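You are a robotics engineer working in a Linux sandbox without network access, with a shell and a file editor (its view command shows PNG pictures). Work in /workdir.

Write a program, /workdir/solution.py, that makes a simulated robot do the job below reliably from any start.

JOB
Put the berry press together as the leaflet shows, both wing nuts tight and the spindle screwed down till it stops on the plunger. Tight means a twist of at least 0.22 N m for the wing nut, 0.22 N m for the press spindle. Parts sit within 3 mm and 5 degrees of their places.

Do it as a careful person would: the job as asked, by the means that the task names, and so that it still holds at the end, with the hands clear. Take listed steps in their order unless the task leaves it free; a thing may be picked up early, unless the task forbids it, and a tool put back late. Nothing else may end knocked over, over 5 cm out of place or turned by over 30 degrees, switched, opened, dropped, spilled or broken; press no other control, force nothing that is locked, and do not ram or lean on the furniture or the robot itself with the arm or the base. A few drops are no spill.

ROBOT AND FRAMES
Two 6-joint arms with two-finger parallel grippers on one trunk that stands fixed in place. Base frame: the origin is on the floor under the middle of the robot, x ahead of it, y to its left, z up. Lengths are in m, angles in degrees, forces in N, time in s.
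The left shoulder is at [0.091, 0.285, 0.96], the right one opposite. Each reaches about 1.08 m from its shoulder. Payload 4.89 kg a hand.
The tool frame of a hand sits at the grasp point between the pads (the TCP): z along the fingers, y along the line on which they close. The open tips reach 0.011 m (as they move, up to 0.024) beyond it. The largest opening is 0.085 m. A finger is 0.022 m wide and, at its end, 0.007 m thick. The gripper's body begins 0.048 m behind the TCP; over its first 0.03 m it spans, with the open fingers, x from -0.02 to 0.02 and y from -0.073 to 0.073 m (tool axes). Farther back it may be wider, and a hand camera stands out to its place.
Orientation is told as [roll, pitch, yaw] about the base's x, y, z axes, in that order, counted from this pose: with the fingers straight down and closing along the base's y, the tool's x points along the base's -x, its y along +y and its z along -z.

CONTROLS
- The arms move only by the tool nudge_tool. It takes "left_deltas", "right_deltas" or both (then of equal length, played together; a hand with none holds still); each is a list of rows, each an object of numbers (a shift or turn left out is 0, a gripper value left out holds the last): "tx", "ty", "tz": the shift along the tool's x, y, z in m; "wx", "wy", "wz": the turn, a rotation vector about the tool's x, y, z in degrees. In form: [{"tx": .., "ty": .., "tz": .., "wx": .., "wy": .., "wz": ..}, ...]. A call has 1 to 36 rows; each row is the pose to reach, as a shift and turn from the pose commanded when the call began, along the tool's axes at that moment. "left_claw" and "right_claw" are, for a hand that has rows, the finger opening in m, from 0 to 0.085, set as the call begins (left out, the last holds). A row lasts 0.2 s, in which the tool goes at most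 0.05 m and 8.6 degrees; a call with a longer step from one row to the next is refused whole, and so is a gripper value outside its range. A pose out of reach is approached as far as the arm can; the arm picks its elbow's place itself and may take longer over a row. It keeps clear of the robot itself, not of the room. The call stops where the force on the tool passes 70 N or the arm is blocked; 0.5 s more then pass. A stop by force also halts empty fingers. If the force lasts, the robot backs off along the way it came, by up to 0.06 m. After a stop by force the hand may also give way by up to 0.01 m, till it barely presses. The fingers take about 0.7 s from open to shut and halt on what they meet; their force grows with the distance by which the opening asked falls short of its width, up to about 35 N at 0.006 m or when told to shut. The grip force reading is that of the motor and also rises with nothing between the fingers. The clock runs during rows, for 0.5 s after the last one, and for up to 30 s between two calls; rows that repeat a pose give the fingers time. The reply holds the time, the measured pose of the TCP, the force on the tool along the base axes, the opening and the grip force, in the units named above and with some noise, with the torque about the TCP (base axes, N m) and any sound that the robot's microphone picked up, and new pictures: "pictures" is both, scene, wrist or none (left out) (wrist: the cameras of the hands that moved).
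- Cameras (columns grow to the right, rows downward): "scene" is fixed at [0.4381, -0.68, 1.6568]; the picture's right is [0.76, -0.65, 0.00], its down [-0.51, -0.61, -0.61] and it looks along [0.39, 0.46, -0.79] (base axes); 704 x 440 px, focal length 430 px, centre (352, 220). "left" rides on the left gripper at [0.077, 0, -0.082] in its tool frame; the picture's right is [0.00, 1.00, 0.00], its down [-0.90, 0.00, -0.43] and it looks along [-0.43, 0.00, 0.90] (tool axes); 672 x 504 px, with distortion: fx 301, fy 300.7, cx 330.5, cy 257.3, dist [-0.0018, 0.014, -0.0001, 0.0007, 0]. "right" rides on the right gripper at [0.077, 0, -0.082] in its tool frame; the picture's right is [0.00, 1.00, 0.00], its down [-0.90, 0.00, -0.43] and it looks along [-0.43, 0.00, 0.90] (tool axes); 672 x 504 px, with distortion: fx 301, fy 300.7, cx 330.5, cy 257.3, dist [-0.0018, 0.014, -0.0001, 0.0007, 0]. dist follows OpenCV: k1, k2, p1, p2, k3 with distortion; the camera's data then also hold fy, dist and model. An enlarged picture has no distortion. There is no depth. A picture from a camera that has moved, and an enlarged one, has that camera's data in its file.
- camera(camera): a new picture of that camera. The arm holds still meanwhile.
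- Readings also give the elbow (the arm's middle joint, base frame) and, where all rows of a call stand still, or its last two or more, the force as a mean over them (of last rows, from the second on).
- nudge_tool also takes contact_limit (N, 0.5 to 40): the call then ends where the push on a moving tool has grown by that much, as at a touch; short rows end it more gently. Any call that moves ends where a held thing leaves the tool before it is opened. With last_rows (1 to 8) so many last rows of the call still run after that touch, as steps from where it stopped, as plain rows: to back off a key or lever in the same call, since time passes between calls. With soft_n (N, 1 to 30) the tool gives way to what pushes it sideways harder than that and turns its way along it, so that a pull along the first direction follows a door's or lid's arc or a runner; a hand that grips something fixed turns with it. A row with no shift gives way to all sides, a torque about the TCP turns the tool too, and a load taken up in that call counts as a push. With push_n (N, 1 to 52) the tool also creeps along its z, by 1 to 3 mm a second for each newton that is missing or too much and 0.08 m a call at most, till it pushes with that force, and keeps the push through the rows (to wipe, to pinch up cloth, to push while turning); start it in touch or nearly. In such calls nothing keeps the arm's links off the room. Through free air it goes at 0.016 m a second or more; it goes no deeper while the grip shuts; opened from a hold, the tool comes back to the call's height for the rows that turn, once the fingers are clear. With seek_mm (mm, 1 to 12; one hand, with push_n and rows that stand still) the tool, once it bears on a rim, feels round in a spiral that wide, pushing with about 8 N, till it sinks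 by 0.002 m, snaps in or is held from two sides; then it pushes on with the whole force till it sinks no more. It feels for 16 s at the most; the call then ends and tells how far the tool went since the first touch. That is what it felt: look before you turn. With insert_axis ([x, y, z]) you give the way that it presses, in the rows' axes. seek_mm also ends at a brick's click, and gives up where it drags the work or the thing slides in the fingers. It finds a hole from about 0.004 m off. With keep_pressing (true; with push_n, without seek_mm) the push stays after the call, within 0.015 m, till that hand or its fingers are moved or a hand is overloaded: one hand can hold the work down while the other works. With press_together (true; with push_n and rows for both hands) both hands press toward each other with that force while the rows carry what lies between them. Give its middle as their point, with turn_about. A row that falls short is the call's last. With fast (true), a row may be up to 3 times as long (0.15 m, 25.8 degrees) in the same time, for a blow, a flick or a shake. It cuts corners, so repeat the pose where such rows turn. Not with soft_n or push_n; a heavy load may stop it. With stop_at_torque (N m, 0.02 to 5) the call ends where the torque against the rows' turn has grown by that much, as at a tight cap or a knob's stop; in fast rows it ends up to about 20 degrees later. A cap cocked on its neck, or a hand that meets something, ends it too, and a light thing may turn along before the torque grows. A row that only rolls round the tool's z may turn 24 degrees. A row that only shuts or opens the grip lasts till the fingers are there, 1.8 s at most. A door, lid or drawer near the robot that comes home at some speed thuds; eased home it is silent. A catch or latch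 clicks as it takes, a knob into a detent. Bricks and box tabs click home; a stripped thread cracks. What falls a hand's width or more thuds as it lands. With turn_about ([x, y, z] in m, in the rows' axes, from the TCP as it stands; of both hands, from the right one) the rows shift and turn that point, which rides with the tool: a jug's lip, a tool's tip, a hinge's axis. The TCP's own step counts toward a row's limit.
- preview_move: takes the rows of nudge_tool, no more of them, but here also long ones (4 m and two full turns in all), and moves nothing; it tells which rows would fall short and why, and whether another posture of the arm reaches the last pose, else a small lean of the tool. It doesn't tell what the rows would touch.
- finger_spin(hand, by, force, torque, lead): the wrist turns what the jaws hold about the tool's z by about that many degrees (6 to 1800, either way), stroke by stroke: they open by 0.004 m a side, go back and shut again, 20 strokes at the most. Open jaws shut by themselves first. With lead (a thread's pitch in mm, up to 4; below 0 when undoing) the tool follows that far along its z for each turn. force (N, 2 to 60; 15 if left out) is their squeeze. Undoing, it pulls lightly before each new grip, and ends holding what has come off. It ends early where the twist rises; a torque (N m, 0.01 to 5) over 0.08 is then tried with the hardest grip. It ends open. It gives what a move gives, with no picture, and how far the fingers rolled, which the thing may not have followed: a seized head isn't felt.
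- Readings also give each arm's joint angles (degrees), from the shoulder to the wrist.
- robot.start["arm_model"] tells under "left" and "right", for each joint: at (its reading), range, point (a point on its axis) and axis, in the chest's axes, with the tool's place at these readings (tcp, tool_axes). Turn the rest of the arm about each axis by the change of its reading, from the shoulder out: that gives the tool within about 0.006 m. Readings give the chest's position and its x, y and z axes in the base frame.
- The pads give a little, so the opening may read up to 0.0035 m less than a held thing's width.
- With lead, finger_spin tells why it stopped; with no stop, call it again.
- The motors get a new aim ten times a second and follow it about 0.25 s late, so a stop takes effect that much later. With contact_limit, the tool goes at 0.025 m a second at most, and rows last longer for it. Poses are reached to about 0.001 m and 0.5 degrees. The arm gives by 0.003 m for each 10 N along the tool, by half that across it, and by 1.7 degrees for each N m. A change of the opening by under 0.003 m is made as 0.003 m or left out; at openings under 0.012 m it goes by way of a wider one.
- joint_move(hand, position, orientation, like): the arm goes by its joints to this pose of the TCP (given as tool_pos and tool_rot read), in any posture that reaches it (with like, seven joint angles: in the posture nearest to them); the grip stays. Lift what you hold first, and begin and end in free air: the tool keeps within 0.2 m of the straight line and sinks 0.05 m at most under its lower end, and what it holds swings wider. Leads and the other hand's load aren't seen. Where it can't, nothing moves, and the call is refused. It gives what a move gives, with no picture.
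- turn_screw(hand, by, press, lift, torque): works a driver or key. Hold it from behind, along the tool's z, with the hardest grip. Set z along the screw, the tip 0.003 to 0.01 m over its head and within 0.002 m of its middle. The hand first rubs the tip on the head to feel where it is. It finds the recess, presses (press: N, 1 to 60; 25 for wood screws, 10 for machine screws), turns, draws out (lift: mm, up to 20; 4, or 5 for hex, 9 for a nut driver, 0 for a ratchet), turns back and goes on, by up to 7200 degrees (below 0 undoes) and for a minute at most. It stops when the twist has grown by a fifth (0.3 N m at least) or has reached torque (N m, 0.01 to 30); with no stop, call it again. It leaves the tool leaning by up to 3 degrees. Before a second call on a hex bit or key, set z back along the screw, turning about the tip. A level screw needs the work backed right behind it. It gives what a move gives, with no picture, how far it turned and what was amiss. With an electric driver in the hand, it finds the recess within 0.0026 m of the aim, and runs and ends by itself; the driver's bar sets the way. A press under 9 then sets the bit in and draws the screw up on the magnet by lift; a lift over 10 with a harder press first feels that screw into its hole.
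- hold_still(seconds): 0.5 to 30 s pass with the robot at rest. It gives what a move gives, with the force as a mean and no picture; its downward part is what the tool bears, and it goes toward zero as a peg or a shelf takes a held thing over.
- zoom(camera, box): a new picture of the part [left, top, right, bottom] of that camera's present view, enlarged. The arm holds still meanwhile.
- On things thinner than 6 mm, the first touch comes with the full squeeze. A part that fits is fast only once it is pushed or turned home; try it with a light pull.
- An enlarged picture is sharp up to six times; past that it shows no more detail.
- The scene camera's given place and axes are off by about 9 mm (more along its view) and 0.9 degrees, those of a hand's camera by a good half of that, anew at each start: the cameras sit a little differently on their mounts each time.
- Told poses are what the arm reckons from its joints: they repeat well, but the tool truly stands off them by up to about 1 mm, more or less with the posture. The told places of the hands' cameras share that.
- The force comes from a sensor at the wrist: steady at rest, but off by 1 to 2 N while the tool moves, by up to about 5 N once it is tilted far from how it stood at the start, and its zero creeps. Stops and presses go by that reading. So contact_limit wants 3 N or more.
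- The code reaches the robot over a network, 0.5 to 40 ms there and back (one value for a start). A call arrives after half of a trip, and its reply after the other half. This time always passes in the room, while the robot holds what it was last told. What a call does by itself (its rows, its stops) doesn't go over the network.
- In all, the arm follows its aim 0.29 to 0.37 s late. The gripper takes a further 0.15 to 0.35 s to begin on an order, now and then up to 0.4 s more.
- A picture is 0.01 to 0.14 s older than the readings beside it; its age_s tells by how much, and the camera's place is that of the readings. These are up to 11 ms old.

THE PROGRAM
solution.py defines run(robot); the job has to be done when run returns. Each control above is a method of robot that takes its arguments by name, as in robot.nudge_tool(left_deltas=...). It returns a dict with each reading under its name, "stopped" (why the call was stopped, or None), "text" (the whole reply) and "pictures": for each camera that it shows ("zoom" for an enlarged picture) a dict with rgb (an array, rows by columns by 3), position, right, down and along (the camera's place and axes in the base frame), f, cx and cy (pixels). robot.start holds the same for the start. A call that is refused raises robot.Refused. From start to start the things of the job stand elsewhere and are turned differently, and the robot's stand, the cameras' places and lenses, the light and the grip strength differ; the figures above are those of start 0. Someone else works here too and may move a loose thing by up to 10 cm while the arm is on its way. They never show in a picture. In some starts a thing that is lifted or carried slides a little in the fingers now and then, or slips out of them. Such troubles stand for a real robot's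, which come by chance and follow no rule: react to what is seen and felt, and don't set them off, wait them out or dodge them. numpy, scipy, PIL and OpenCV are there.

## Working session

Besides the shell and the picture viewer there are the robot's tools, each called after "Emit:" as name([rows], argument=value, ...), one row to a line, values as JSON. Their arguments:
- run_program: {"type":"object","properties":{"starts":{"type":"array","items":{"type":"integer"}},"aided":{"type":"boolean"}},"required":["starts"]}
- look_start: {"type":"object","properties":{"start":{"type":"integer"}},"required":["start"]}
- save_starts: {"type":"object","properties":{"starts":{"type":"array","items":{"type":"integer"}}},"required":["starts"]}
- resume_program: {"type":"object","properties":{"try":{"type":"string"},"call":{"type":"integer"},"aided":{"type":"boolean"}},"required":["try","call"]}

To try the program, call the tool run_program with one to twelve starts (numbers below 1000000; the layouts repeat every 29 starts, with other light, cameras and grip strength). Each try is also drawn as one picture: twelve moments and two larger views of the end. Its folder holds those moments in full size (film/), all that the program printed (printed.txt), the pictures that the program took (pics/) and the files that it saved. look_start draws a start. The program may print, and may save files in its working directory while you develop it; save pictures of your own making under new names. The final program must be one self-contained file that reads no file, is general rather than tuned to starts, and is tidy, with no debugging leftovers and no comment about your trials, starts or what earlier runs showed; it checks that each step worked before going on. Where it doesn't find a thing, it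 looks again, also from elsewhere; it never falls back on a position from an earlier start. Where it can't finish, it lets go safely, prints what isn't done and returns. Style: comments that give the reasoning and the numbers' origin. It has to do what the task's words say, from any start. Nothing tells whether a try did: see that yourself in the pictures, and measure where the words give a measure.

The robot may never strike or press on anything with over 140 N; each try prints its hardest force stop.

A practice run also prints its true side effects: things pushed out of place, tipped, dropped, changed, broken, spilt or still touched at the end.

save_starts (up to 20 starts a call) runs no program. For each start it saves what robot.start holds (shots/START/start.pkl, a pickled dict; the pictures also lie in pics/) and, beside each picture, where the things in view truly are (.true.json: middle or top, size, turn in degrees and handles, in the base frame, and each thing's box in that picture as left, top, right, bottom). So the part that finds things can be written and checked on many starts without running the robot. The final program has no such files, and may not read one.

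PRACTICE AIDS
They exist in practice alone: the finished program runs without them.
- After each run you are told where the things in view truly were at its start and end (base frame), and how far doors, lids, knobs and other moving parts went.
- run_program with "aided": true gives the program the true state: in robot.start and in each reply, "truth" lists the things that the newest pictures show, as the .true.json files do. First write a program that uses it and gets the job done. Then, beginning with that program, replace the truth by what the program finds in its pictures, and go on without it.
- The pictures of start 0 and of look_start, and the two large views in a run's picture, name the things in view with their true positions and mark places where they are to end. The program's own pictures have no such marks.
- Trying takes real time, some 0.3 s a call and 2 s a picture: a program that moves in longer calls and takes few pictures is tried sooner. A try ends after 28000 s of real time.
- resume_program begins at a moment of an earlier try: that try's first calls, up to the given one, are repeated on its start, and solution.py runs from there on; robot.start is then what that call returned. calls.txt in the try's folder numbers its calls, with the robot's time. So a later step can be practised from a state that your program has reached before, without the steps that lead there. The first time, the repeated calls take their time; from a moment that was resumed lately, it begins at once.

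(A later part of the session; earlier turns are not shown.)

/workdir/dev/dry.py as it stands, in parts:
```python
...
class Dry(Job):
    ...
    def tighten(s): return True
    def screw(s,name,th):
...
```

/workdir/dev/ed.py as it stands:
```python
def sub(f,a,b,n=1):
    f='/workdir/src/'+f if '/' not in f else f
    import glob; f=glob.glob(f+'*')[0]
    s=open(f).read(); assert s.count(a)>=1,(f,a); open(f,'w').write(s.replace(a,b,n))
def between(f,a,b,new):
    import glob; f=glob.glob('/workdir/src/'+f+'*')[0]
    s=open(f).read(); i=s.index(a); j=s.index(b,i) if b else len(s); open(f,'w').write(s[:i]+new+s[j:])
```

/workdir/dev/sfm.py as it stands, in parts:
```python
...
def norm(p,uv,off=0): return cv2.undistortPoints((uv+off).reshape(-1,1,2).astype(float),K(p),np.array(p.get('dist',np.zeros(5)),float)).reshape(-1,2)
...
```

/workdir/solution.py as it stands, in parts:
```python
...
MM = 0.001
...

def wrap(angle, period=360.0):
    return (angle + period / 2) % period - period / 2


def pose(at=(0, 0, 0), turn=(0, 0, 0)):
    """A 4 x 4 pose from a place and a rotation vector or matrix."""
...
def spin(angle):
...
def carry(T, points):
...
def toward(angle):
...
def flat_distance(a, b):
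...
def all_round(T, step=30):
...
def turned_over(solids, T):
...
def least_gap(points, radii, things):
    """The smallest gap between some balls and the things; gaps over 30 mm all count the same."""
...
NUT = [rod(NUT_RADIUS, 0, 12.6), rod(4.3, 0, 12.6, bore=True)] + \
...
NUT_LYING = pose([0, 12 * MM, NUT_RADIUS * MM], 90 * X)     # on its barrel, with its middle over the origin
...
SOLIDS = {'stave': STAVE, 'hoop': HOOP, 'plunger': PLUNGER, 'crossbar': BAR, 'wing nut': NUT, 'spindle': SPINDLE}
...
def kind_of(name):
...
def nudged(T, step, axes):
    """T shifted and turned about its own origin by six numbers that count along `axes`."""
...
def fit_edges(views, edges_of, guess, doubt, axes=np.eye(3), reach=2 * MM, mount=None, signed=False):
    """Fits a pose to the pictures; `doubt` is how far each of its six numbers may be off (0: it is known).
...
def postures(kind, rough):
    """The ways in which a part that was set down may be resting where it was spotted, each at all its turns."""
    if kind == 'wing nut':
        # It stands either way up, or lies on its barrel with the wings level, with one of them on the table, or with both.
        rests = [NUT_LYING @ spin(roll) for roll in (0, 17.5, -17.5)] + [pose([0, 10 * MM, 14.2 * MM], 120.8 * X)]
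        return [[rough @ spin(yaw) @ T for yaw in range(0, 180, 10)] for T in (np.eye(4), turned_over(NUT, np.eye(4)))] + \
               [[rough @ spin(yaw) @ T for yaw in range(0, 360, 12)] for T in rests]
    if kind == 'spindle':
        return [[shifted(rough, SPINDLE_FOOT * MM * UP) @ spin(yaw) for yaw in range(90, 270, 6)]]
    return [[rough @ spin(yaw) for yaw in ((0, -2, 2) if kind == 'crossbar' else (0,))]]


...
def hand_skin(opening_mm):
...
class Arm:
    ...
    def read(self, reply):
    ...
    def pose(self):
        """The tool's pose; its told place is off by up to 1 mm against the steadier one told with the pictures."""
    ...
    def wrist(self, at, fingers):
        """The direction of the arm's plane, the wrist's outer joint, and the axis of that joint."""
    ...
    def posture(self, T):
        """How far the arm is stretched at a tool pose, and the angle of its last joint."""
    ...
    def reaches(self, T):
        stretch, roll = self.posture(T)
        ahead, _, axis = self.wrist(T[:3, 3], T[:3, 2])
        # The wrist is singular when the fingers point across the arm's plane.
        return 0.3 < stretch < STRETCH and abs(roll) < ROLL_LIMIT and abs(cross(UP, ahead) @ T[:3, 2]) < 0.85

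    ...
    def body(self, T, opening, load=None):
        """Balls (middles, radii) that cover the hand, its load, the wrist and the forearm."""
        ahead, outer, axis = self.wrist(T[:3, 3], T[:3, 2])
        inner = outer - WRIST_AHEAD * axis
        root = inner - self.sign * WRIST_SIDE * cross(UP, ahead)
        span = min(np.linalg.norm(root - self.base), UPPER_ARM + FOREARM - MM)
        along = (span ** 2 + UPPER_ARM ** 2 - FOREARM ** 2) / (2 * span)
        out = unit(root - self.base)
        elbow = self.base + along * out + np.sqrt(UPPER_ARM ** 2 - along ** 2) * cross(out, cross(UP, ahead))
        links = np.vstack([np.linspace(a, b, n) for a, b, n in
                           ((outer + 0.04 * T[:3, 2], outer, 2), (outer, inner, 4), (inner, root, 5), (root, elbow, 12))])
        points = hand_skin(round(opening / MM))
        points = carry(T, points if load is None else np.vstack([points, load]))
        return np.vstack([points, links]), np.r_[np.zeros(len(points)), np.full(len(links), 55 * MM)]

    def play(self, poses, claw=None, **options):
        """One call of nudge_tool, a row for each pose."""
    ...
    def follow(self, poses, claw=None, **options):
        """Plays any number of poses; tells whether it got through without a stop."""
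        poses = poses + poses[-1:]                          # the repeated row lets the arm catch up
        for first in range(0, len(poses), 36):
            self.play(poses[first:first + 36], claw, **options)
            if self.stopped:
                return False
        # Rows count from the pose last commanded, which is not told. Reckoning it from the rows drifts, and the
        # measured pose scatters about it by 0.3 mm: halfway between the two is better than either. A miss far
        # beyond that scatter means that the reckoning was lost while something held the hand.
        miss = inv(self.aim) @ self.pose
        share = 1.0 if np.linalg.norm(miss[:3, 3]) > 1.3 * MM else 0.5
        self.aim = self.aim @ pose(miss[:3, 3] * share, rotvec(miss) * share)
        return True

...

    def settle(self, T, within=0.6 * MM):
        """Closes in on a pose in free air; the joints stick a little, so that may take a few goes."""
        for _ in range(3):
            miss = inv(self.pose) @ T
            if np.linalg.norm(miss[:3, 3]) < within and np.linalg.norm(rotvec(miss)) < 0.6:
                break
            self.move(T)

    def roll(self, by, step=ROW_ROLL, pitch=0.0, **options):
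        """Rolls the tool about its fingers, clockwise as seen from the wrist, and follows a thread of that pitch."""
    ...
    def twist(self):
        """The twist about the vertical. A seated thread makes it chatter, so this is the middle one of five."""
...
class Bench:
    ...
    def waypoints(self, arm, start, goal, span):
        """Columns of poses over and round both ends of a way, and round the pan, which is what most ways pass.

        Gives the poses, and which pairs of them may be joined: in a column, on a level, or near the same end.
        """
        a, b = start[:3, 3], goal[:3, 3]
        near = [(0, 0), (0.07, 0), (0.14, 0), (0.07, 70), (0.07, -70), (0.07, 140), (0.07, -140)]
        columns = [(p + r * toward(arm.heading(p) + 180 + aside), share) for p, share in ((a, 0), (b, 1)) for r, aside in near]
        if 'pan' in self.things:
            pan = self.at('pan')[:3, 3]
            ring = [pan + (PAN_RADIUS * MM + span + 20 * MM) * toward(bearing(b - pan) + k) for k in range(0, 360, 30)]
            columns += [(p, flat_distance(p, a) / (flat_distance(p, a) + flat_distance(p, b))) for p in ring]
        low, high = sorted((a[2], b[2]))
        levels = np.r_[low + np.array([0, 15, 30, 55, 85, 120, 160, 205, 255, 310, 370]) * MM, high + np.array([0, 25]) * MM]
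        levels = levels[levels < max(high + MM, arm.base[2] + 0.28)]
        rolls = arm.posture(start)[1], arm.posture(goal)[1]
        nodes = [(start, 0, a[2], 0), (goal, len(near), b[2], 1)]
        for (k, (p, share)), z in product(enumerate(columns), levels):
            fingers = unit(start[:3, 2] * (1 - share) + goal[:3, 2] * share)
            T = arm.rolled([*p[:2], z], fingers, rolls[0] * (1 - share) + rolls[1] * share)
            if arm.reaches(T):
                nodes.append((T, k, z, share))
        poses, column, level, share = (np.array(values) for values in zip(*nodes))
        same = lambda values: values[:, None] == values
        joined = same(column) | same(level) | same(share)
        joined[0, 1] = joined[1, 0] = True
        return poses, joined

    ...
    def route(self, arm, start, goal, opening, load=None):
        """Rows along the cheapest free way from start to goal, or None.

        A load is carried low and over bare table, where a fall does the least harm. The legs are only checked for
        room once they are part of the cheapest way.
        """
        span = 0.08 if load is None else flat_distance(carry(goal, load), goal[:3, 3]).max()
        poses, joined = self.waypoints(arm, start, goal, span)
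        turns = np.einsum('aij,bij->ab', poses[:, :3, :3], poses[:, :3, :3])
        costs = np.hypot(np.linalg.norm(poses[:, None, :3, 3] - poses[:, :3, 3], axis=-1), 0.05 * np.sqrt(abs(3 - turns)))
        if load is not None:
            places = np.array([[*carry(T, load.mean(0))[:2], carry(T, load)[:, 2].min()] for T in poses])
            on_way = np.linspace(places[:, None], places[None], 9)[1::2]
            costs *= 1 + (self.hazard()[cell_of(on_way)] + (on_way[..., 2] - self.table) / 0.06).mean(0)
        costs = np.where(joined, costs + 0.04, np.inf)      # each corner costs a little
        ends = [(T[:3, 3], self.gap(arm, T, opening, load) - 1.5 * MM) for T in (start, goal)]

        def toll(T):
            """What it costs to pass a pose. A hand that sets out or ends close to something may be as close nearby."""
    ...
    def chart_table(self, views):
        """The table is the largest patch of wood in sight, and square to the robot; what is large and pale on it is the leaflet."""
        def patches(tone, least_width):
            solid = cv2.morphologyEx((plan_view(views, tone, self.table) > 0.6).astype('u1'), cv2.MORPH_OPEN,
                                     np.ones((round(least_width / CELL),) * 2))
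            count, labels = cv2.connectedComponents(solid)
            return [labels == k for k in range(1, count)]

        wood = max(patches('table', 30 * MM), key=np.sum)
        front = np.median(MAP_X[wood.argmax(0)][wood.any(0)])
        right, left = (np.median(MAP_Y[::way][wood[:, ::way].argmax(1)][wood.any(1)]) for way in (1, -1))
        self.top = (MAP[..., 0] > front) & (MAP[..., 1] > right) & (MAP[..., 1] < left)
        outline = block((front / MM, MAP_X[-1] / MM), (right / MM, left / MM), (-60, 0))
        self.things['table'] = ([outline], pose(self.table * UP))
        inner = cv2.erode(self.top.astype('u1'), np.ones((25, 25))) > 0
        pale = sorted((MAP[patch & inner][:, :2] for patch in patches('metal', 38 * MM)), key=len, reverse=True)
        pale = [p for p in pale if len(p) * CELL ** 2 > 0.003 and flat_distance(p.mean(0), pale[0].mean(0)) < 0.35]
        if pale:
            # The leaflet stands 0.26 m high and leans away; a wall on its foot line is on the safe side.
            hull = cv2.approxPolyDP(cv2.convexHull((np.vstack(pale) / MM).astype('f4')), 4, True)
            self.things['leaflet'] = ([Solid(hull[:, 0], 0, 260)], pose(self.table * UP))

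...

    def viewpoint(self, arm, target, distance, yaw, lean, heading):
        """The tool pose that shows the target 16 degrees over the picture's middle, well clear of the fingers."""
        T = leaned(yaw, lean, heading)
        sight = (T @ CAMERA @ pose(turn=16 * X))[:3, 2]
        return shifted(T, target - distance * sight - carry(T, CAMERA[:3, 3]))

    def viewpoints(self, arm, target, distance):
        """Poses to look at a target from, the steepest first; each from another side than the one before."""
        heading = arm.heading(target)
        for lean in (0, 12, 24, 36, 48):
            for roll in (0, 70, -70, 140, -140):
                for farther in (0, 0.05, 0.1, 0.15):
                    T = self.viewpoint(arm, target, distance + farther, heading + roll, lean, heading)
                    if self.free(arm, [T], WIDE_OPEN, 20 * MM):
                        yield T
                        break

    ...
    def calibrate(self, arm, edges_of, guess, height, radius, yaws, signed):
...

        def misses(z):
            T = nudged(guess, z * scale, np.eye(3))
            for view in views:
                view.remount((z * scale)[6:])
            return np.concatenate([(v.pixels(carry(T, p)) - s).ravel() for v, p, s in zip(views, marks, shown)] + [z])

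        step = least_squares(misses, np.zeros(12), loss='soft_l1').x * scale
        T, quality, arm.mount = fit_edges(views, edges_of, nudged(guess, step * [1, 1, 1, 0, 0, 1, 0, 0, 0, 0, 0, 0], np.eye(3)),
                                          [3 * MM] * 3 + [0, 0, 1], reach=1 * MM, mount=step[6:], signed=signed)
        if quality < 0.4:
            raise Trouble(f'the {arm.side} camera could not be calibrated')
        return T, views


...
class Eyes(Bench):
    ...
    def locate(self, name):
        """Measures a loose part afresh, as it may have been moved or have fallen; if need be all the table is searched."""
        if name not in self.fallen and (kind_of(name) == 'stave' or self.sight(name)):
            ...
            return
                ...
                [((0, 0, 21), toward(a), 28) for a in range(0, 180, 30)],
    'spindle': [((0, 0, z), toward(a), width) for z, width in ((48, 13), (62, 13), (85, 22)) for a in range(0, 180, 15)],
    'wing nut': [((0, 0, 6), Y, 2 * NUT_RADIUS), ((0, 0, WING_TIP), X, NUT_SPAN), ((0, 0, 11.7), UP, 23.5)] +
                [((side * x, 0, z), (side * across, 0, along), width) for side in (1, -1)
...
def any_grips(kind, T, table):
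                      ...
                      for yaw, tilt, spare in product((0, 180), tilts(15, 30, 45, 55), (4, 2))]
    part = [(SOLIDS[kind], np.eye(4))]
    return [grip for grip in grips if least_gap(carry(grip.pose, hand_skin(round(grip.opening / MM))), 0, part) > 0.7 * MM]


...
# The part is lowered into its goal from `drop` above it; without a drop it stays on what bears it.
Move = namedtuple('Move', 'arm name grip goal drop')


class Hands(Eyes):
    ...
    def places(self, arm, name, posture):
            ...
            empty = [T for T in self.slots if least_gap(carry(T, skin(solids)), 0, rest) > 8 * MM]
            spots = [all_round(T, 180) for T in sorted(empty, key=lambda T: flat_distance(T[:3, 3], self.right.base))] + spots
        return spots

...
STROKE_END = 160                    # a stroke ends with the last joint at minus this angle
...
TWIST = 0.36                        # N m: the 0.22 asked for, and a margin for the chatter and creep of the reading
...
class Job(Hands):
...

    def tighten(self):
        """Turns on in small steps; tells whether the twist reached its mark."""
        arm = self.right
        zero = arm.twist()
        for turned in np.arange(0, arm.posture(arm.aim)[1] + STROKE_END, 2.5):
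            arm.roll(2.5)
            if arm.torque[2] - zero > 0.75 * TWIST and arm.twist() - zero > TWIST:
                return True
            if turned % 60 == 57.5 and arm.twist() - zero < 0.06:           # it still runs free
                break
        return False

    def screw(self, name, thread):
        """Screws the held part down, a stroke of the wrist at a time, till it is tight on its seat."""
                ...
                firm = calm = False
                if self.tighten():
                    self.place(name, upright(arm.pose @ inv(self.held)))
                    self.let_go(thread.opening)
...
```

```bash
cd /workdir; cat > /tmp/e.py <<'E'
exec(open('/workdir/dev/ed.py').read())
sub('p1','''def wrap(angle, period=360.0):
    return (angle + period / 2) % period - period / 2


''','')
between('p4',"        # It stands either way up, or lies","    if kind == 'spindle':",'''        # It stands either way up, or lies on its barrel with no wing, one wing or both on the table.
        stands = [np.eye(4), turned_over(NUT, np.eye(4))]
        lies = [NUT_LYING @ spin(roll) for roll in (0, 17.5, -17.5)] + [pose([0, 10 * MM, 14.2 * MM], 120.8 * X)]
        return [[rough @ spin(yaw) @ T for yaw in range(0, 180, 10)] for T in stands] + \\
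               [[rough @ spin(yaw) @ T for yaw in range(0, 360, 12)] for T in lies]
''')
sub('p5','''        links = np.vstack([np.linspace(a, b, n) for a, b, n in
                           ((outer + 0.04 * T[:3, 2], outer, 2), (outer, inner, 4), (inner, root, 5), (root, elbow, 12))])
''','''        joints = (outer + 0.04 * T[:3, 2], outer, inner, root, elbow)
        links = np.vstack([np.linspace(a, b, count) for a, b, count in zip(joints, joints[1:], (2, 4, 5, 12))])
''')
sub('p5',"        ahead, _, axis = self.wrist(T[:3, 3], T[:3, 2])\n        # The wrist","        ahead, *_ = self.wrist(T[:3, 3], T[:3, 2])\n        # The wrist")
sub('p5','''        for first in range(0, len(poses), 36):
            self.play(poses[first:first + 36], claw, **options)''','''        for k in range(0, len(poses), 36):
            self.play(poses[k:k + 36], claw, **options)''')
sub('p5','''    def settle(self, T, within=0.6 * MM):''','''    def settle(self, T, tolerance=0.6 * MM):''')
sub('p5',"miss[:3, 3]) < within and","miss[:3, 3]) < tolerance and")
sub('p6',"for p, share in ((a, 0), (b, 1)) for r, aside in near]","\n                   for p, share in ((a, 0), (b, 1)) for r, aside in near]")
sub('p6',"aside), share) \n","aside), share)\n")
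sub('p6',"levels = np.r_[low + np.array([0, 15, 30, 55, 85, 120, 160, 205, 255, 310, 370]) * MM, high + np.array([0, 25]) * MM]",
 "levels = np.r_[low + np.array([0, 15, 30, 55, 85, 120, 160, 205, 255, 310, 370]) * MM, high, high + 25 * MM]")
sub('p6','''        turns = np.einsum('aij,bij->ab', poses[:, :3, :3], poses[:, :3, :3])
        costs = np.hypot(np.linalg.norm(poses[:, None, :3, 3] - poses[:, :3, 3], axis=-1), 0.05 * np.sqrt(abs(3 - turns)))
''','''        turns = np.sqrt(abs(3 - np.einsum('aij,bij->ab', poses[:, :3, :3], poses[:, :3, :3])))      # about in radians
        costs = np.hypot(np.linalg.norm(poses[:, None, :3, 3] - poses[:, :3, 3], axis=-1), 0.05 * turns)
''')
sub('p6','''"""The table is the largest patch of wood in sight, and square to the robot; what is large and pale on it is the leaflet."""''',
 '''"""The table is the largest patch of wood, square to the robot; a large pale patch on it is the leaflet."""''')
sub('p6',"def viewpoint(self, arm, target,","def viewpoint(self, target,")
sub('p6',"self.viewpoint(arm, target,","self.viewpoint(target,",2)
sub('p6','''        T, quality, arm.mount = fit_edges(views, edges_of, nudged(guess, step * [1, 1, 1, 0, 0, 1, 0, 0, 0, 0, 0, 0], np.eye(3)),
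                                          [3 * MM] * 3 + [0, 0, 1], reach=1 * MM, mount=step[6:], signed=signed)
''','''        level = nudged(guess, step[:6] * [1, 1, 1, 0, 0, 1], np.eye(3))
        T, quality, arm.mount = fit_edges(views, edges_of, level, [3 * MM] * 3 + [0, 0, 1], reach=1 * MM,
                                          mount=step[6:], signed=signed)
''')
sub('p7','"""Measures a loose part afresh, as it may have been moved or have fallen; if need be all the table is searched."""',
 '"""Measures a loose part afresh, as it may have been moved or have fallen; if need be, searches the table."""')
sub('p7',"""    'spindle': [((0, 0, z), toward(a), width) for z, width in ((48, 13), (62, 13), (85, 22)) for a in range(0, 180, 15)],""",
"""    'spindle': [((0, 0, z), toward(a), width)
                for z, width in ((48, 13), (62, 13), (85, 22)) for a in range(0, 180, 15)],""")
sub('p7',"""    part = [(SOLIDS[kind], np.eye(4))]
    return [grip for grip in grips if least_gap(carry(grip.pose, hand_skin(round(grip.opening / MM))), 0, part) > 0.7 * MM]
""","""    hand, part = lambda grip: carry(grip.pose, hand_skin(round(grip.opening / MM))), [(SOLIDS[kind], np.eye(4))]
    return [grip for grip in grips if least_gap(hand(grip), 0, part) > 0.7 * MM]
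""")
sub('p7',"""            spots = [all_round(T, 180) for T in sorted(empty, key=lambda T: flat_distance(T[:3, 3], self.right.base))] + spots
""","""            empty.sort(key=lambda T: flat_distance(T[:3, 3], self.right.base))
            spots = [all_round(T, 180) for T in empty] + spots
""")
sub('p7',"Move = namedtuple('Move', 'arm name grip goal drop')\n","Move = namedtuple('Move', 'arm name grip goal drop')\n\n")
E
python /tmp/e.py; python dev/build.py final; python dev/lint.py; grep -n "wrap(" dev/*.py | head; grep -n -B4 "^class \|^# -----" solution.py | grep -v "^--" | awk 'NF<=1 || /class|# ----/' | head -0; python - <<'E'
import re
s=open('/workdir/solution.py').read().split('\n')
for i,l in enumerate(s):
    if re.match(r'(class |def |@|# -----)',l) and not s[i-1].startswith(('@','#')):
        k=0
        while s[i-1-k]=='': k+=1
        if k!=2: print(i+1,k,l[:60],'|',s[i-1-k][:50])
E
```

```text
2138 lines
unused def run 2128
word 333         logs = np.log(cv2.GaussianBlur(self.rgb.astype('f4'), (0, 0), 0.9) + 6)
dev/x_sl.py:22:            log('RESULT', name[-1], 'tilt %.0f' % (move.grip.cost * 5), 'N', PRESS[0], 'way %.0f' % wrap(bearing(sh) - bearing(T[:3, 2])), 'len %.0f got %.0f side %.0f' % (np.linalg.norm(sh) * 1e3, d @ unit(sh) * 1e3, cross(unit(sh), d)[2] * 1e3), desc(T), '->', desc(S), 'turn %.0f' % wrap(bearing(S[:3, 0]) - bearing(T[:3, 0])))
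29 1 def unit(v): | # ------------------------------------------------
239 1 # ---------------------------------------------------------- |     return least
703 1 # ---------------------------------------------------------- |     return best
899 1 class Bench: | # ------------------------------------------------
1327 1 class Grip: | # ------------------------------------------------
1463 3 class Hands(Eyes): | Move = namedtuple('Move', 'arm name grip goal drop
1771 3 # ---------------------------------------------------------- |         return move
```

```bash
cd /workdir; cat dev/dry.py | head -120; ls runs | tail -20
```

```text
# dry.py layouts... : kinematic dry run with perfect perception
exec(open('/workdir/dev/sim.py').read())
VERB='-v' in sys.argv
def log(*a):
    if VERB: print(*a)
STAT={}
def play(self,poses,claw=None,**o):
    for T in poses:
        if self.posture(T)[0]>STRETCH+.008 or abs(self.posture(T)[1])>171: STAT['far']=STAT.get('far',0)+1; log('FAR',self.posture(T))
    self.told=self.aim=poses[-1]; self.stopped=None; STAT['rows']=STAT.get('rows',0)+len(poses)+2.5; STAT['calls']=STAT.get('calls',0)+1
    if claw is not None: self.width=claw if claw>0 else getattr(self,"gw",0)
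Arm.touch_down=lambda *a:None; Arm.play=play; Arm.look=lambda *a,**k:None; Grip.holds=lambda s,a:True
class Dry(Job):
    def refit(s,*a,**k): return True
    def triangulate(s,*a,**k): return True
    def sight(s,name,*a,**k):
        arm=s.nearest(s.middle(name))
        return any(s.travel(arm,T,.085) for T in islice(s.viewpoints(arm,s.middle(name),.16+radius_of(s.things[name][0])),3))
    def hunt(s,*a): return True
    def sight_pan(s): return s.sight("pan")
    def take(s,move,lift=True): move.arm.gw=move.grip.width; s.mv.append(move.arm.side[0]+move.name[0]+('%.0f/%.0f'%(move.grip.width*1e3,angle_between((s.at(move.name)@move.grip.pose)[:3,2],-UP)) if 'nut' in move.name else '')); Job.take(s,move,lift)
    def slide(s,move): move.arm.gw=0; s.mv.append(move.arm.side[0]+'~%.0f'%(move.grip.cost*5)); Job.slide(s,move)
    def locate(s,name):
        if 'nut' in name and 150<angle_between(s.at(name)[:3,2],UP)<160: T=s.at(name); s.place(name,pose([*T[:2,3],.74],bearing(T[:3,0])*UP)@pose([0,10*MM,14.2*MM],120.8*X)); s.fallen.pop(name,0)
        Job.locate(s,name)
    def in_hand(s,*a): pass
    def lower(s,goal): s.move.arm.move(goal@s.held); return 0
    def tighten(s): return True
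    def screw(s,name,th):
        s.regrip(name,th,False); s.place(name,shifted(s.at(name),(th.seat-th.start)*UP)); s.let_go(th.opening)
NUTPOS={0:((1016,194),(680,190)),1:((964,92),(892,52)),2:((686,286),(1010,208)),3:((925,21),(983,234)),4:((919,308),(903,87)),5:((986,136),(936,14)),6:((1040,208),(800,102)),7:((1020,192),(808,38)),8:((734,396),(940,194)),9:((915,68),(1066,120)),10:((864,132),(1022,38)),11:((798,365),(676,79)),12:((813,32),(799,182)),13:((950,328),(1080,125)),14:((758,292),(934,136)),15:((680,356),(962,154)),16:((867,387),(712,257)),17:((948,26),(768,64)),18:((770,224),(990,-2)),19:((830,316),(932,58)),20:((684,12),(798,108)),21:((934,54),(1012,-200)),22:((984,142),(750,184)),23:((902,166),(818,366)),24:((938,-20),(758,-28)),25:((940,12),(962,90)),26:((802,-18),(928,34)),27:((832,288),(632,120))}
def setup(s,seed=None):
    j=world(s); j.__class__=Dry; j.mv=[]; STAT.clear()
    for k,T in enumerate(j.slots): j.things[f'stave {k}']=(STAVE,T)
    rng=np.random.default_rng(s if seed is None else seed)
    for k,c in enumerate(NUTPOS.get(s,NUTPOS[4])):
        for n in range(2000):
            p=np.r_[np.array(c)*MM,.74]+(0 if seed is None or seed%2 else rng.uniform(0,.1)*toward(rng.uniform(0,360)))+rng.normal(0,n*1e-5,3)*[1,1,0]
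            T=pose(p,rng.uniform(0,360)*UP)@[NUT_LYING@spin(17.5),NUT_LYING@spin(-17.5),NUT_LYING,pose([0,10*MM,14.2*MM],120.8*X),turned_over(NUT,np.eye(4))][rng.choice(5,p=[.4,.4,.1,.07,.03])]
            if least_gap(carry(T,skin(NUT)),0,j.others('table'))>.001 and flat_distance(p,j.nearest(p).base)<1.065 and p[0]>j.x0-.085: break
        j.things[f'wing nut {k}']=(NUT,T)
    if seed is not None: shake(j,rng)
    return j
QUICK='-n' in sys.argv
def build(j):
    j.draw_pan_near(); P=j.at('pan')
    for k in range(12): j.place(f'stave {k}',P@socket(k)); j.done.append(f'stave {k}')
    for n,h in (('hoop',HOOP_SEAT),('plunger',PAN_FLOOR),('crossbar',SHOULDER)): j.place(n,P@pose(h*MM*UP)); j.done.append(n)
def dry(s,seed=None):
    t=time.time(); j=setup(s,seed); msg='ok'
    try:
        for name,step in j.steps()[1:]:
            j.effort=0
            if QUICK and 'nut' not in name:
                if name=='stave 1': build(j)
                continue
            step()
    except Trouble as e: msg='FAIL '+name+': '+str(e)
    print(s,seed,msg,' '.join(j.mv).replace('rs ','+').replace('ls ','-'),STAT,'%.0fs'%(time.time()-t),flush=True); return j
def shake(j,rng):
    for n in ('hoop','plunger','crossbar'):
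        S,T=j.things[n]
        for _ in range(50):
            U=shifted(T,rng.uniform(.03,.1)*toward(rng.uniform(0,360)))@spin(rng.uniform(-30,30)); P=carry(U,skin(S))
            if least_gap(P,np.zeros(len(P)),j.others(n,'table'))>.012 and P[:,0].min()>j.x0-.1 and P[:,1].min()>j.y0-1.04: j.things[n]=(S,U); break
if sys.argv[0].endswith('dry.py'):
    for a in sys.argv[1:]:
        if a[0]!='-': dry(*map(int,a.split(':')))
032_start51
032_start54
033_start10
033_start14
033_start15
033_start17
033_start18
033_start19
033_start20
033_start21
033_start23
033_start24
033_start26
033_start27
034_start16
034_start18
035_start39
035_start47
035_start50
035_start71
```

```bash
cd /workdir; ls runs/035_start71 | head -40; tail -n 12 runs/035_start71/calls.txt | cut -c1-220; cat runs/035_start71/printed.txt; ls runs/035_start71/pics | tail -5; ls runs/035_start71/pics | wc -l; df -h /workdir | tail -1; du -sh runs
```

```text
calls.txt
film
film.png
log.txt
pics
printed.txt
solution.py
state0.pkl
state1.pkl
state10.pkl
state11.pkl
state12.pkl
state13.pkl
state14.pkl
state15.pkl
state16.pkl
state17.pkl
state18.pkl
state19.pkl
state2.pkl
state3.pkl
state4.pkl
state5.pkl
state6.pkl
state7.pkl
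state8.pkl
state9.pkl
views.pkl
1131 1933.7 s nudge_tool
1132 1934.7 s hold_still
1133 1935.8 s hold_still
1134 1936.8 s hold_still
1135 1937.9 s hold_still
1136 1938.9 s hold_still
1137 1940.1 s nudge_tool
1138 1941.6 s nudge_tool
1139 1941.6 s zoom
1140 1944.0 s nudge_tool
1141 1944.0 s zoom
1142 1949.8 s nudge_tool
At the first wing nut: the wing nut could not be lifted.
The press is assembled.
944_zoom.png
962_zoom.json
962_zoom.png
964_zoom.json
964_zoom.png
514
/dev/vda        252G  7.1G   75G   9% /
5.5G	runs
```

```bash
cd /workdir; cat > /tmp/e.py <<'E'
exec(open('/workdir/dev/ed.py').read())
sub('p7',"'arm name grip goal drop')\n\n\n","'arm name grip goal drop')\n\n")
between('p8','    def tighten(self):','    def screw(','''    def tighten(self):
        """Turns on in small steps till the twist reaches its mark; gives that twist, or None."""
        arm = self.right
        zero = arm.twist()
        for turned in np.arange(0, arm.posture(arm.aim)[1] + STROKE_END, 2.5):
            arm.roll(2.5)
            if arm.torque[2] - zero > 0.75 * TWIST and (twist := arm.twist() - zero) > TWIST:
                return twist
            if turned % 60 == 57.5 and arm.twist() - zero < 0.06:           # it still runs free
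                break
        return None

''')
sub('p8','''                if self.tighten():
''','''                if twist := self.tighten():
                    print(f'The {kind_of(name)} is on its seat and tight, at {twist:.2f} N m.')
''')
import glob,re
for f in sorted(glob.glob('/workdir/src/p[1-8]*.py')):
    s=open(f).read().strip('\n')+'\n'
    if 'p8' not in f: s+='\n\n'
    open(f,'w').write(s)
E
python /tmp/e.py; python dev/build.py final; python dev/lint.py; python - <<'E'
import re
s=open('/workdir/solution.py').read().split('\n')
for i,l in enumerate(s):
    if re.match(r'(class |def |@|# -----)',l) and not s[i-1].startswith(('@','#')):
        k=0
        while s[i-1-k]=='': k+=1
        if k!=2: print(i+1,k,l[:60],'|',s[i-1-k][:50])
E
head -20 dev/sim.py; (OMP_NUM_THREADS=1 timeout 500 python dev/dry.py 13 & OMP_NUM_THREADS=1 timeout 500 python dev/dry.py 21; wait)
```

```text
2139 lines
unused def run 2129
word 334         logs = np.log(cv2.GaussianBlur(self.rgb.astype('f4'), (0, 0), 0.9) + 6)
29 1 def unit(v): | # ------------------------------------------------
901 1 class Bench: | # ------------------------------------------------
1329 1 class Grip: | # ------------------------------------------------
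exec(open('/workdir/dev/t.py').read())
from lay import lay
def log(*a): pass
def world(s):
    class Rb: start=pickle.load(open(f'/workdir/shots/{s}/start.pkl','rb'))
    j=Job(Rb); j.table=.74; T=lay(s); g=lambda n:[t for t in T if n in t['name']][0]
    st=np.array([t['centre'] for t in T if 'stave' in t['name']]); x0,y0=st[:,0].min(),st[:,1].max(); j.x0,j.y0=x0,y0
    j.top=(MAP[...,0]>x0-.106)&(MAP[...,1]<y0+.255)&(MAP[...,1]>y0-1.05)
    j.things['table']=([block((x0*1e3-106,1300),(y0*1e3-1050,y0*1e3+255),(-60,0))],pose([0,0,.74]))
    j.things['leaflet']=([block((x0*1e3+{10:360,18:330}.get(s,300),1300),(-380,80),(0,260))],pose([0,0,.74]))
    p=g('pan'); j.things['pan']=(PAN,pose([*p['centre'][:2],.74],p['yaw']*UP)@pose([0,.0145,0]))
    j.slots=[]
    for i in(0,1):
        j.things[f'rack {i}']=(RACK,pose([x0+.12*i,y0-.095,.74],90*UP)); j.slots+=[j.at(f'rack {i}')@slot(k) for k in range(6)]
    for n,S in(('hoop',HOOP),('plunger',PLUNGER),('crossbar',BAR)): p=g(n); j.things[n]=(S,pose([*p['centre'][:2],.74],p['yaw']*UP))
    j.things['block']=(SPINDLE_BLOCK,pose([x0+.23,y0-.7,.74])); j.things['spindle']=(SPINDLE,pose([x0+.23,y0-.7,.749],90*UP))
    return j
21 None ok ++++++++++++-+rh rp rc r~55 rw44/15 rw18/0 l~12 l~0 lw44/15 rw44/0 rw18/0 rs {'rows': 2498.5, 'calls': 295} 38s
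13 None ok +++++++++++-+-+rh rp rc l~0 lw44/15 rw18/0 lw18/45 r~0 rw44/15 rw44/15 rw18/0 rs {'rows': 2821.0, 'calls': 312} 47s
```

Emit:
run_program(starts=[2001,2008,2015,2029])

```text
start 2001: the program ran to its end; ended at 1767 s after 1076 calls; force stops 0; side effects: none; picture: runs/036_start2001/film.png
truly, at the start (base frame, m): press pan middle [0.801, -0.081, 0.846], turned -111.0 degrees; oak stave middle [0.75, 0.3, 0.798], turned -90.0 degrees; oak stave middle [0.75, 0.262, 0.798], turned -90.0 degrees; oak stave middle [0.75, 0.224, 0.798], turned -90.0 degrees; oak stave middle [0.75, 0.186, 0.798], turned -90.0 degrees; oak stave middle [0.75, 0.148, 0.798], turned -90.0 degrees; oak stave middle [0.75, 0.11, 0.798], turned -90.0 degrees; oak stave middle [0.87, 0.3, 0.798], turned -90.0 degrees; oak stave middle [0.87, 0.262, 0.798], turned -90.0 degrees; oak stave middle [0.87, 0.224, 0.798], turned -90.0 degrees; oak stave middle [0.87, 0.186, 0.798], turned -90.0 degrees; oak stave middle [0.87, 0.148, 0.798], turned -90.0 degrees; oak stave middle [0.87, 0.11, 0.798], turned -90.0 degrees; wooden plunger middle [0.773, -0.573, 0.798], turned -154.0 degrees; top hoop middle [0.766, -0.328, 0.747], turned -89.0 degrees; crossbar middle [0.906, -0.477, 0.753], turned 100.0 degrees
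truly, at the end (base frame, m): press pan middle [0.753, -0.101, 0.846], turned -112.0 degrees; oak stave middle [0.759, -0.05, 0.83], turned -82.0 degrees; oak stave middle [0.801, -0.152, 0.83], turned -52.0 degrees; oak stave middle [0.774, -0.163, 0.83], turned -82.0 degrees; oak stave middle [0.788, -0.053, 0.83], turned -112.0 degrees; oak stave middle [0.745, -0.159, 0.83], turned -112.0 degrees; oak stave middle [0.721, -0.141, 0.83], turned -142.0 degrees; oak stave middle [0.71, -0.114, 0.83], turned 8.0 degrees; oak stave middle [0.732, -0.061, 0.83], turned -52.0 degrees; oak stave middle [0.812, -0.072, 0.83], turned -142.0 degrees; wooden plunger middle [0.767, -0.108, 0.838], turned -116.0 degrees; top hoop middle [0.766, -0.107, 0.875], turned -82.0 degrees; crossbar middle [0.765, -0.107, 0.933], turned 68.0 degrees; wing nut middle [0.803, -0.017, 0.948], turned -118.0 degrees; wing nut middle [0.73, -0.196, 0.948], turned -57.0 degrees; press spindle middle [0.765, -0.107, 0.946], turned 7.0 degrees
The wing nut is on its seat and tight, at 0.41 N m.
The wing nut is on its seat and tight, at 0.40 N m.
The spindle is on its seat and tight, at 0.37 N m.
The press is assembled.

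start 2008: the program ran to its end; ended at 1625 s after 1008 calls; force stops 0; side effects: none; picture: runs/036_start2008/film.png
truly, at the start (base frame, m): press pan middle [0.879, -0.177, 0.846], turned -15.0 degrees; oak stave middle [0.75, 0.2, 0.798], turned -90.0 degrees; oak stave middle [0.75, 0.162, 0.798], turned -90.0 degrees; oak stave middle [0.75, 0.124, 0.798], turned -90.0 degrees; oak stave middle [0.75, 0.086, 0.798], turned -90.0 degrees; oak stave middle [0.75, 0.048, 0.798], turned -90.0 degrees; oak stave middle [0.75, 0.01, 0.798], turned -90.0 degrees; oak stave middle [0.87, 0.2, 0.798], turned -90.0 degrees; oak stave middle [0.87, 0.162, 0.798], turned -90.0 degrees; oak stave middle [0.87, 0.124, 0.798], turned -90.0 degrees; oak stave middle [0.87, 0.086, 0.798], turned -90.0 degrees; oak stave middle [0.87, 0.048, 0.798], turned -90.0 degrees; oak stave middle [0.87, 0.01, 0.798], turned -90.0 degrees; wooden plunger middle [0.76, -0.741, 0.798], turned -76.0 degrees; top hoop middle [0.731, -0.463, 0.747], turned 91.0 degrees; crossbar middle [0.874, -0.623, 0.753], turned 102.0 degrees
truly, at the end (base frame, m): press pan middle [0.78, -0.209, 0.846], turned -23.0 degrees; oak stave middle [0.751, -0.15, 0.83], turned -53.0 degrees; oak stave middle [0.808, -0.143, 0.83], turned -113.0 degrees; oak stave middle [0.831, -0.161, 0.83], turned -143.0 degrees; oak stave middle [0.734, -0.173, 0.83], turned 157.0 degrees; oak stave middle [0.821, -0.241, 0.83], turned -53.0 degrees; oak stave middle [0.793, -0.252, 0.83], turned -83.0 degrees; oak stave middle [0.764, -0.248, 0.83], turned 67.0 degrees; oak stave middle [0.741, -0.23, 0.83], turned 37.0 degrees; oak stave middle [0.73, -0.202, 0.83], turned 7.0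 degrees; oak stave middle [0.779, -0.139, 0.83], turned -83.0 degrees; wooden plunger middle [0.786, -0.195, 0.838], turned -38.0 degrees; top hoop middle [0.786, -0.195, 0.875], turned 126.0 degrees; crossbar middle [0.786, -0.195, 0.933], turned 157.0 degrees; wing nut middle [0.697, -0.158, 0.948], turned 123.0 degrees; wing nut middle [0.876, -0.233, 0.948], turned -56.0 degrees
At the first wing nut: the wing nut is no longer there.
The wing nut is on its seat and tight, at 0.38 N m.
The wing nut is on its seat and tight, at 0.37 N m.
The spindle is on its seat and tight, at 0.37 N m.
The press is assembled.

start 2015: the program ran to its end; ended at 1468 s after 942 calls; force stops 0; side effects: none; picture: runs/036_start2015/film.png
truly, at the start (base frame, m): press pan middle [0.825, -0.2, 0.846], turned -90.0 degrees; oak stave middle [0.7, 0.2, 0.798], turned -90.0 degrees; oak stave middle [0.7, 0.162, 0.798], turned -90.0 degrees; oak stave middle [0.7, 0.124, 0.798], turned -90.0 degrees; oak stave middle [0.7, 0.086, 0.798], turned -90.0 degrees; oak stave middle [0.7, 0.048, 0.798], turned -90.0 degrees; oak stave middle [0.7, 0.01, 0.798], turned -90.0 degrees; oak stave middle [0.82, 0.2, 0.798], turned -90.0 degrees; oak stave middle [0.82, 0.162, 0.798], turned -90.0 degrees; oak stave middle [0.82, 0.124, 0.798], turned -90.0 degrees; oak stave middle [0.82, 0.086, 0.798], turned -90.0 degrees; oak stave middle [0.82, 0.048, 0.798], turned -90.0 degrees; oak stave middle [0.82, 0.01, 0.798], turned -90.0 degrees; wooden plunger middle [0.678, -0.676, 0.798], turned 154.0 degrees; top hoop middle [0.678, -0.465, 0.747], turned 3.0 degrees; crossbar middle [0.822, -0.479, 0.753], turned -104.0 degrees
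truly, at the end (base frame, m): press pan middle [0.804, -0.207, 0.846], turned -90.0 degrees; oak stave middle [0.848, -0.157, 0.83], turned -120.0 degrees; oak stave middle [0.876, -0.207, 0.83], turned 1.0 degrees; oak stave middle [0.848, -0.256, 0.83], turned -60.0 degrees; oak stave middle [0.819, -0.15, 0.83], turned -90.0 degrees; oak stave middle [0.82, -0.264, 0.83], turned -90.0 degrees; oak stave middle [0.77, -0.235, 0.83], turned 30.0 degrees; oak stave middle [0.762, -0.207, 0.83], turned 0.0 degrees; oak stave middle [0.77, -0.178, 0.83], turned -30.0 degrees; oak stave middle [0.79, -0.157, 0.83], turned -60.0 degrees; oak stave middle [0.868, -0.178, 0.83], turned -150.0 degrees; wooden plunger middle [0.82, -0.207, 0.838], turned -177.0 degrees; top hoop middle [0.82, -0.207, 0.875], turned 31.0 degrees; crossbar middle [0.82, -0.206, 0.933], turned 90.0 degrees; wing nut middle [0.819, -0.11, 0.948], turned -31.0 degrees; wing nut middle [0.82, -0.304, 0.948], turned -120.0 degrees
At the first wing nut: the wing nut is no longer there.
The wing nut is on its seat and tight, at 0.45 N m.
The wing nut is on its seat and tight, at 0.38 N m.
The spindle is on its seat and tight, at 0.37 N m.
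The press is assembled.

start 2029: the program ran to its end; ended at 1217 s after 554 calls; force stops 0; side effects: press stave on the floor; picture: runs/036_start2029/film.png
truly, at the start (base frame, m): press pan middle [0.775, -0.148, 0.846], turned 89.0 degrees; oak stave middle [0.7, 0.25, 0.798], turned -90.0 degrees; oak stave middle [0.7, 0.212, 0.798], turned -90.0 degrees; oak stave middle [0.7, 0.174, 0.798], turned -90.0 degrees; oak stave middle [0.7, 0.136, 0.798], turned -90.0 degrees; oak stave middle [0.7, 0.098, 0.798], turned -90.0 degrees; oak stave middle [0.7, 0.06, 0.798], turned -90.0 degrees; oak stave middle [0.82, 0.25, 0.798], turned -90.0 degrees; oak stave middle [0.82, 0.212, 0.798], turned -90.0 degrees; oak stave middle [0.82, 0.174, 0.798], turned -90.0 degrees; oak stave middle [0.82, 0.136, 0.798], turned -90.0 degrees; oak stave middle [0.82, 0.098, 0.798], turned -90.0 degrees; oak stave middle [0.82, 0.06, 0.798], turned -90.0 degrees; wooden plunger middle [0.721, -0.588, 0.798], turned 113.0 degrees; top hoop middle [0.69, -0.408, 0.747], turned 104.0 degrees; crossbar middle [0.858, -0.459, 0.753], turned -95.0 degrees
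truly, at the end (base frame, m): press pan middle [0.775, -0.148, 0.846], turned 89.0 degrees; oak stave middle [0.7, 0.25, 0.798], turned -90.0 degrees; oak stave middle [0.352, 0.061, 0.011], turned 176.0 degrees; oak stave middle [0.711, -0.118, 0.83], turned -32.0 degrees; oak stave middle [0.733, -0.098, 0.83], turned -62.0 degrees; oak stave middle [0.759, -0.205, 0.83], turned -91.0 degrees; oak stave middle [0.762, -0.091, 0.83], turned -91.0 degrees; oak stave middle [0.82, 0.25, 0.798], turned -90.0 degrees; oak stave middle [0.82, 0.212, 0.798], turned -90.0 degrees; oak stave middle [0.82, 0.174, 0.798], turned -90.0 degrees; oak stave middle [0.82, 0.136, 0.798], turned -90.0 degrees; oak stave middle [0.82, 0.098, 0.798], turned -90.0 degrees; oak stave middle [0.82, 0.06, 0.798], turned -90.0 degrees; wooden plunger middle [0.721, -0.588, 0.798], turned 113.0 degrees; top hoop middle [0.69, -0.408, 0.747], turned 104.0 degrees; crossbar middle [0.858, -0.459, 0.753], turned -95.0 degrees
At stave 5: the right arm was stopped: stopped in row 10 (right hand): the held thing left the tool; the commanded pose is now the measured one.
At stave 5: the stave is not in the fingers.
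At stave 5: the stave is no longer there.
At stave 5: the stave is no longer there.
At stave 5: the stave is no longer there.
At stave 5: the stave is no longer there.
At stave 5: the stave is no longer there.
At stave 5: the stave is no longer there.
At stave 5: the stave is no longer there.
Gave up. Not done: stave 5, stave 6, stave 7, stave 8, stave 9, stave 10, stave 11, stave 12, the hoop, the plunger, the crossbar, the first wing nut, the second wing nut, the spindle
```

```bash
cd /workdir; ls runs/036_start2029/film; sed -n 95,260p runs/036_start2029/calls.txt | cut -c1-200 | tr '\n' ';' | sed 's/nudge_tool/n/g; s/ s / /g'
```

```text
00_0s.png
01_49s.png
02_80s.png
03_132s.png
04_194s.png
05_273s.png
06_368s.png
07_510s.png
08_708s.png
09_948s.png
10_1054s.png
11_1217s.png
95 175.1 n;96 175.1 zoom;97 181.2 n;98 181.3 zoom;99 182.4 n;100 184.5 n;101 185.8 n;102 187.3 n;103 187.3 zoom;104 189.0 n;105 194.4 n;106 194.4 zoom;107 195.6 n;108 197.3 n;109 198.8 n;110 200.1 n;111 200.1 zoom;112 203.6 n;113 203.6 zoom;114 204.9 n;115 206.0 n;116 208.1 n;117 209.8 n;118 211.3 n;119 211.3 zoom;120 214.9 n;121 214.9 zoom;122 216.1 n;123 217.8 n;124 219.1 n;125 220.4 n;126 220.4 zoom;127 225.6 n;128 225.6 zoom;129 226.9 n;130 229.0 n;131 230.2 n;132 231.7 n;133 231.8 zoom;134 236.4 n;135 236.4 zoom;136 237.6 n;137 239.3 n;138 240.6 n;139 241.9 n;140 241.9 zoom;141 245.8 n;142 247.3 n;143 248.8 n;144 252.0 n;145 253.9 n;146 253.9 zoom;147 256.6 n;148 256.6 zoom;149 261.2 n;150 261.2 zoom;151 266.8 n;152 273.1 n;153 273.2 camera;154 276.3 n;155 276.3 camera;156 279.9 n;157 279.9 camera;158 281.8 n;159 281.9 camera;160 285.4 n;161 285.4 camera;162 288.4 n;163 288.4 camera;164 297.9 n;165 304.8 n;166 304.9 zoom;167 307.8 n;168 307.8 zoom;169 311.2 n;170 311.2 zoom;171 313.1 n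;172 313.2 zoom;173 316.5 n;174 316.5 zoom;175 319.7 n;176 319.7 zoom;177 348.7 n;178 356.7 n;179 356.7 zoom;180 357.8 n;181 359.5 n;182 360.8 n;183 362.1 n;184 363.6 n;185 367.8 n;186 369.7 n;187 369.7 zoom;188 372.4 n;189 372.4 zoom;190 377.0 n;191 377.0 zoom;192 381.9 n;193 381.9 camera;194 382.0 zoom;195 384.4 n;196 384.4 camera;197 385.1 zoom;198 387.3 n;199 387.4 camera;200 387.4 zoom;201 390.6 n;202 390.7 camera;203 390.8 zoom;204 395.5 n;205 402.3 n;206 402.3 camera;207 402.4 zoom;208 406.8 n;209 406.8 camera;210 406.9 zoom;211 413.4 n;212 420.4 n;213 420.4 camera;214 423.3 n;215 423.4 camera;216 426.7 n;217 426.7 camera;218 428.7 n;219 428.7 camera;220 432.2 n;221 432.3 camera;222 435.4 n;223 435.4 camera;224 444.0 n;225 450.4 n;226 450.4 zoom;227 453.6 n;228 453.6 zoom;229 457.0 n;230 457.0 zoom;231 458.9 n;232 458.9 zoom;233 462.3 n;234 462.3 zoom;235 465.9 n;236 465.9 zoom;237 483.8 n;238 483.8 camera;239 486.2 n;240 486.2 camera;241 488.5 n;242 488.5 camera;243 490.1 n;244 490.1 camera;245 492.4 n;246 492.5 camera;247 494.8 n;248 494.8 camera;249 498.4 n;250 501.4 n;251 501.4 camera;252 503.8 n;253 503.8 camera;254 506.1 n;255 506.1 camera;256 508.5 n;257 508.5 camera;258 510.1 n;259 510.1 camera;260 512.4 n;
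```

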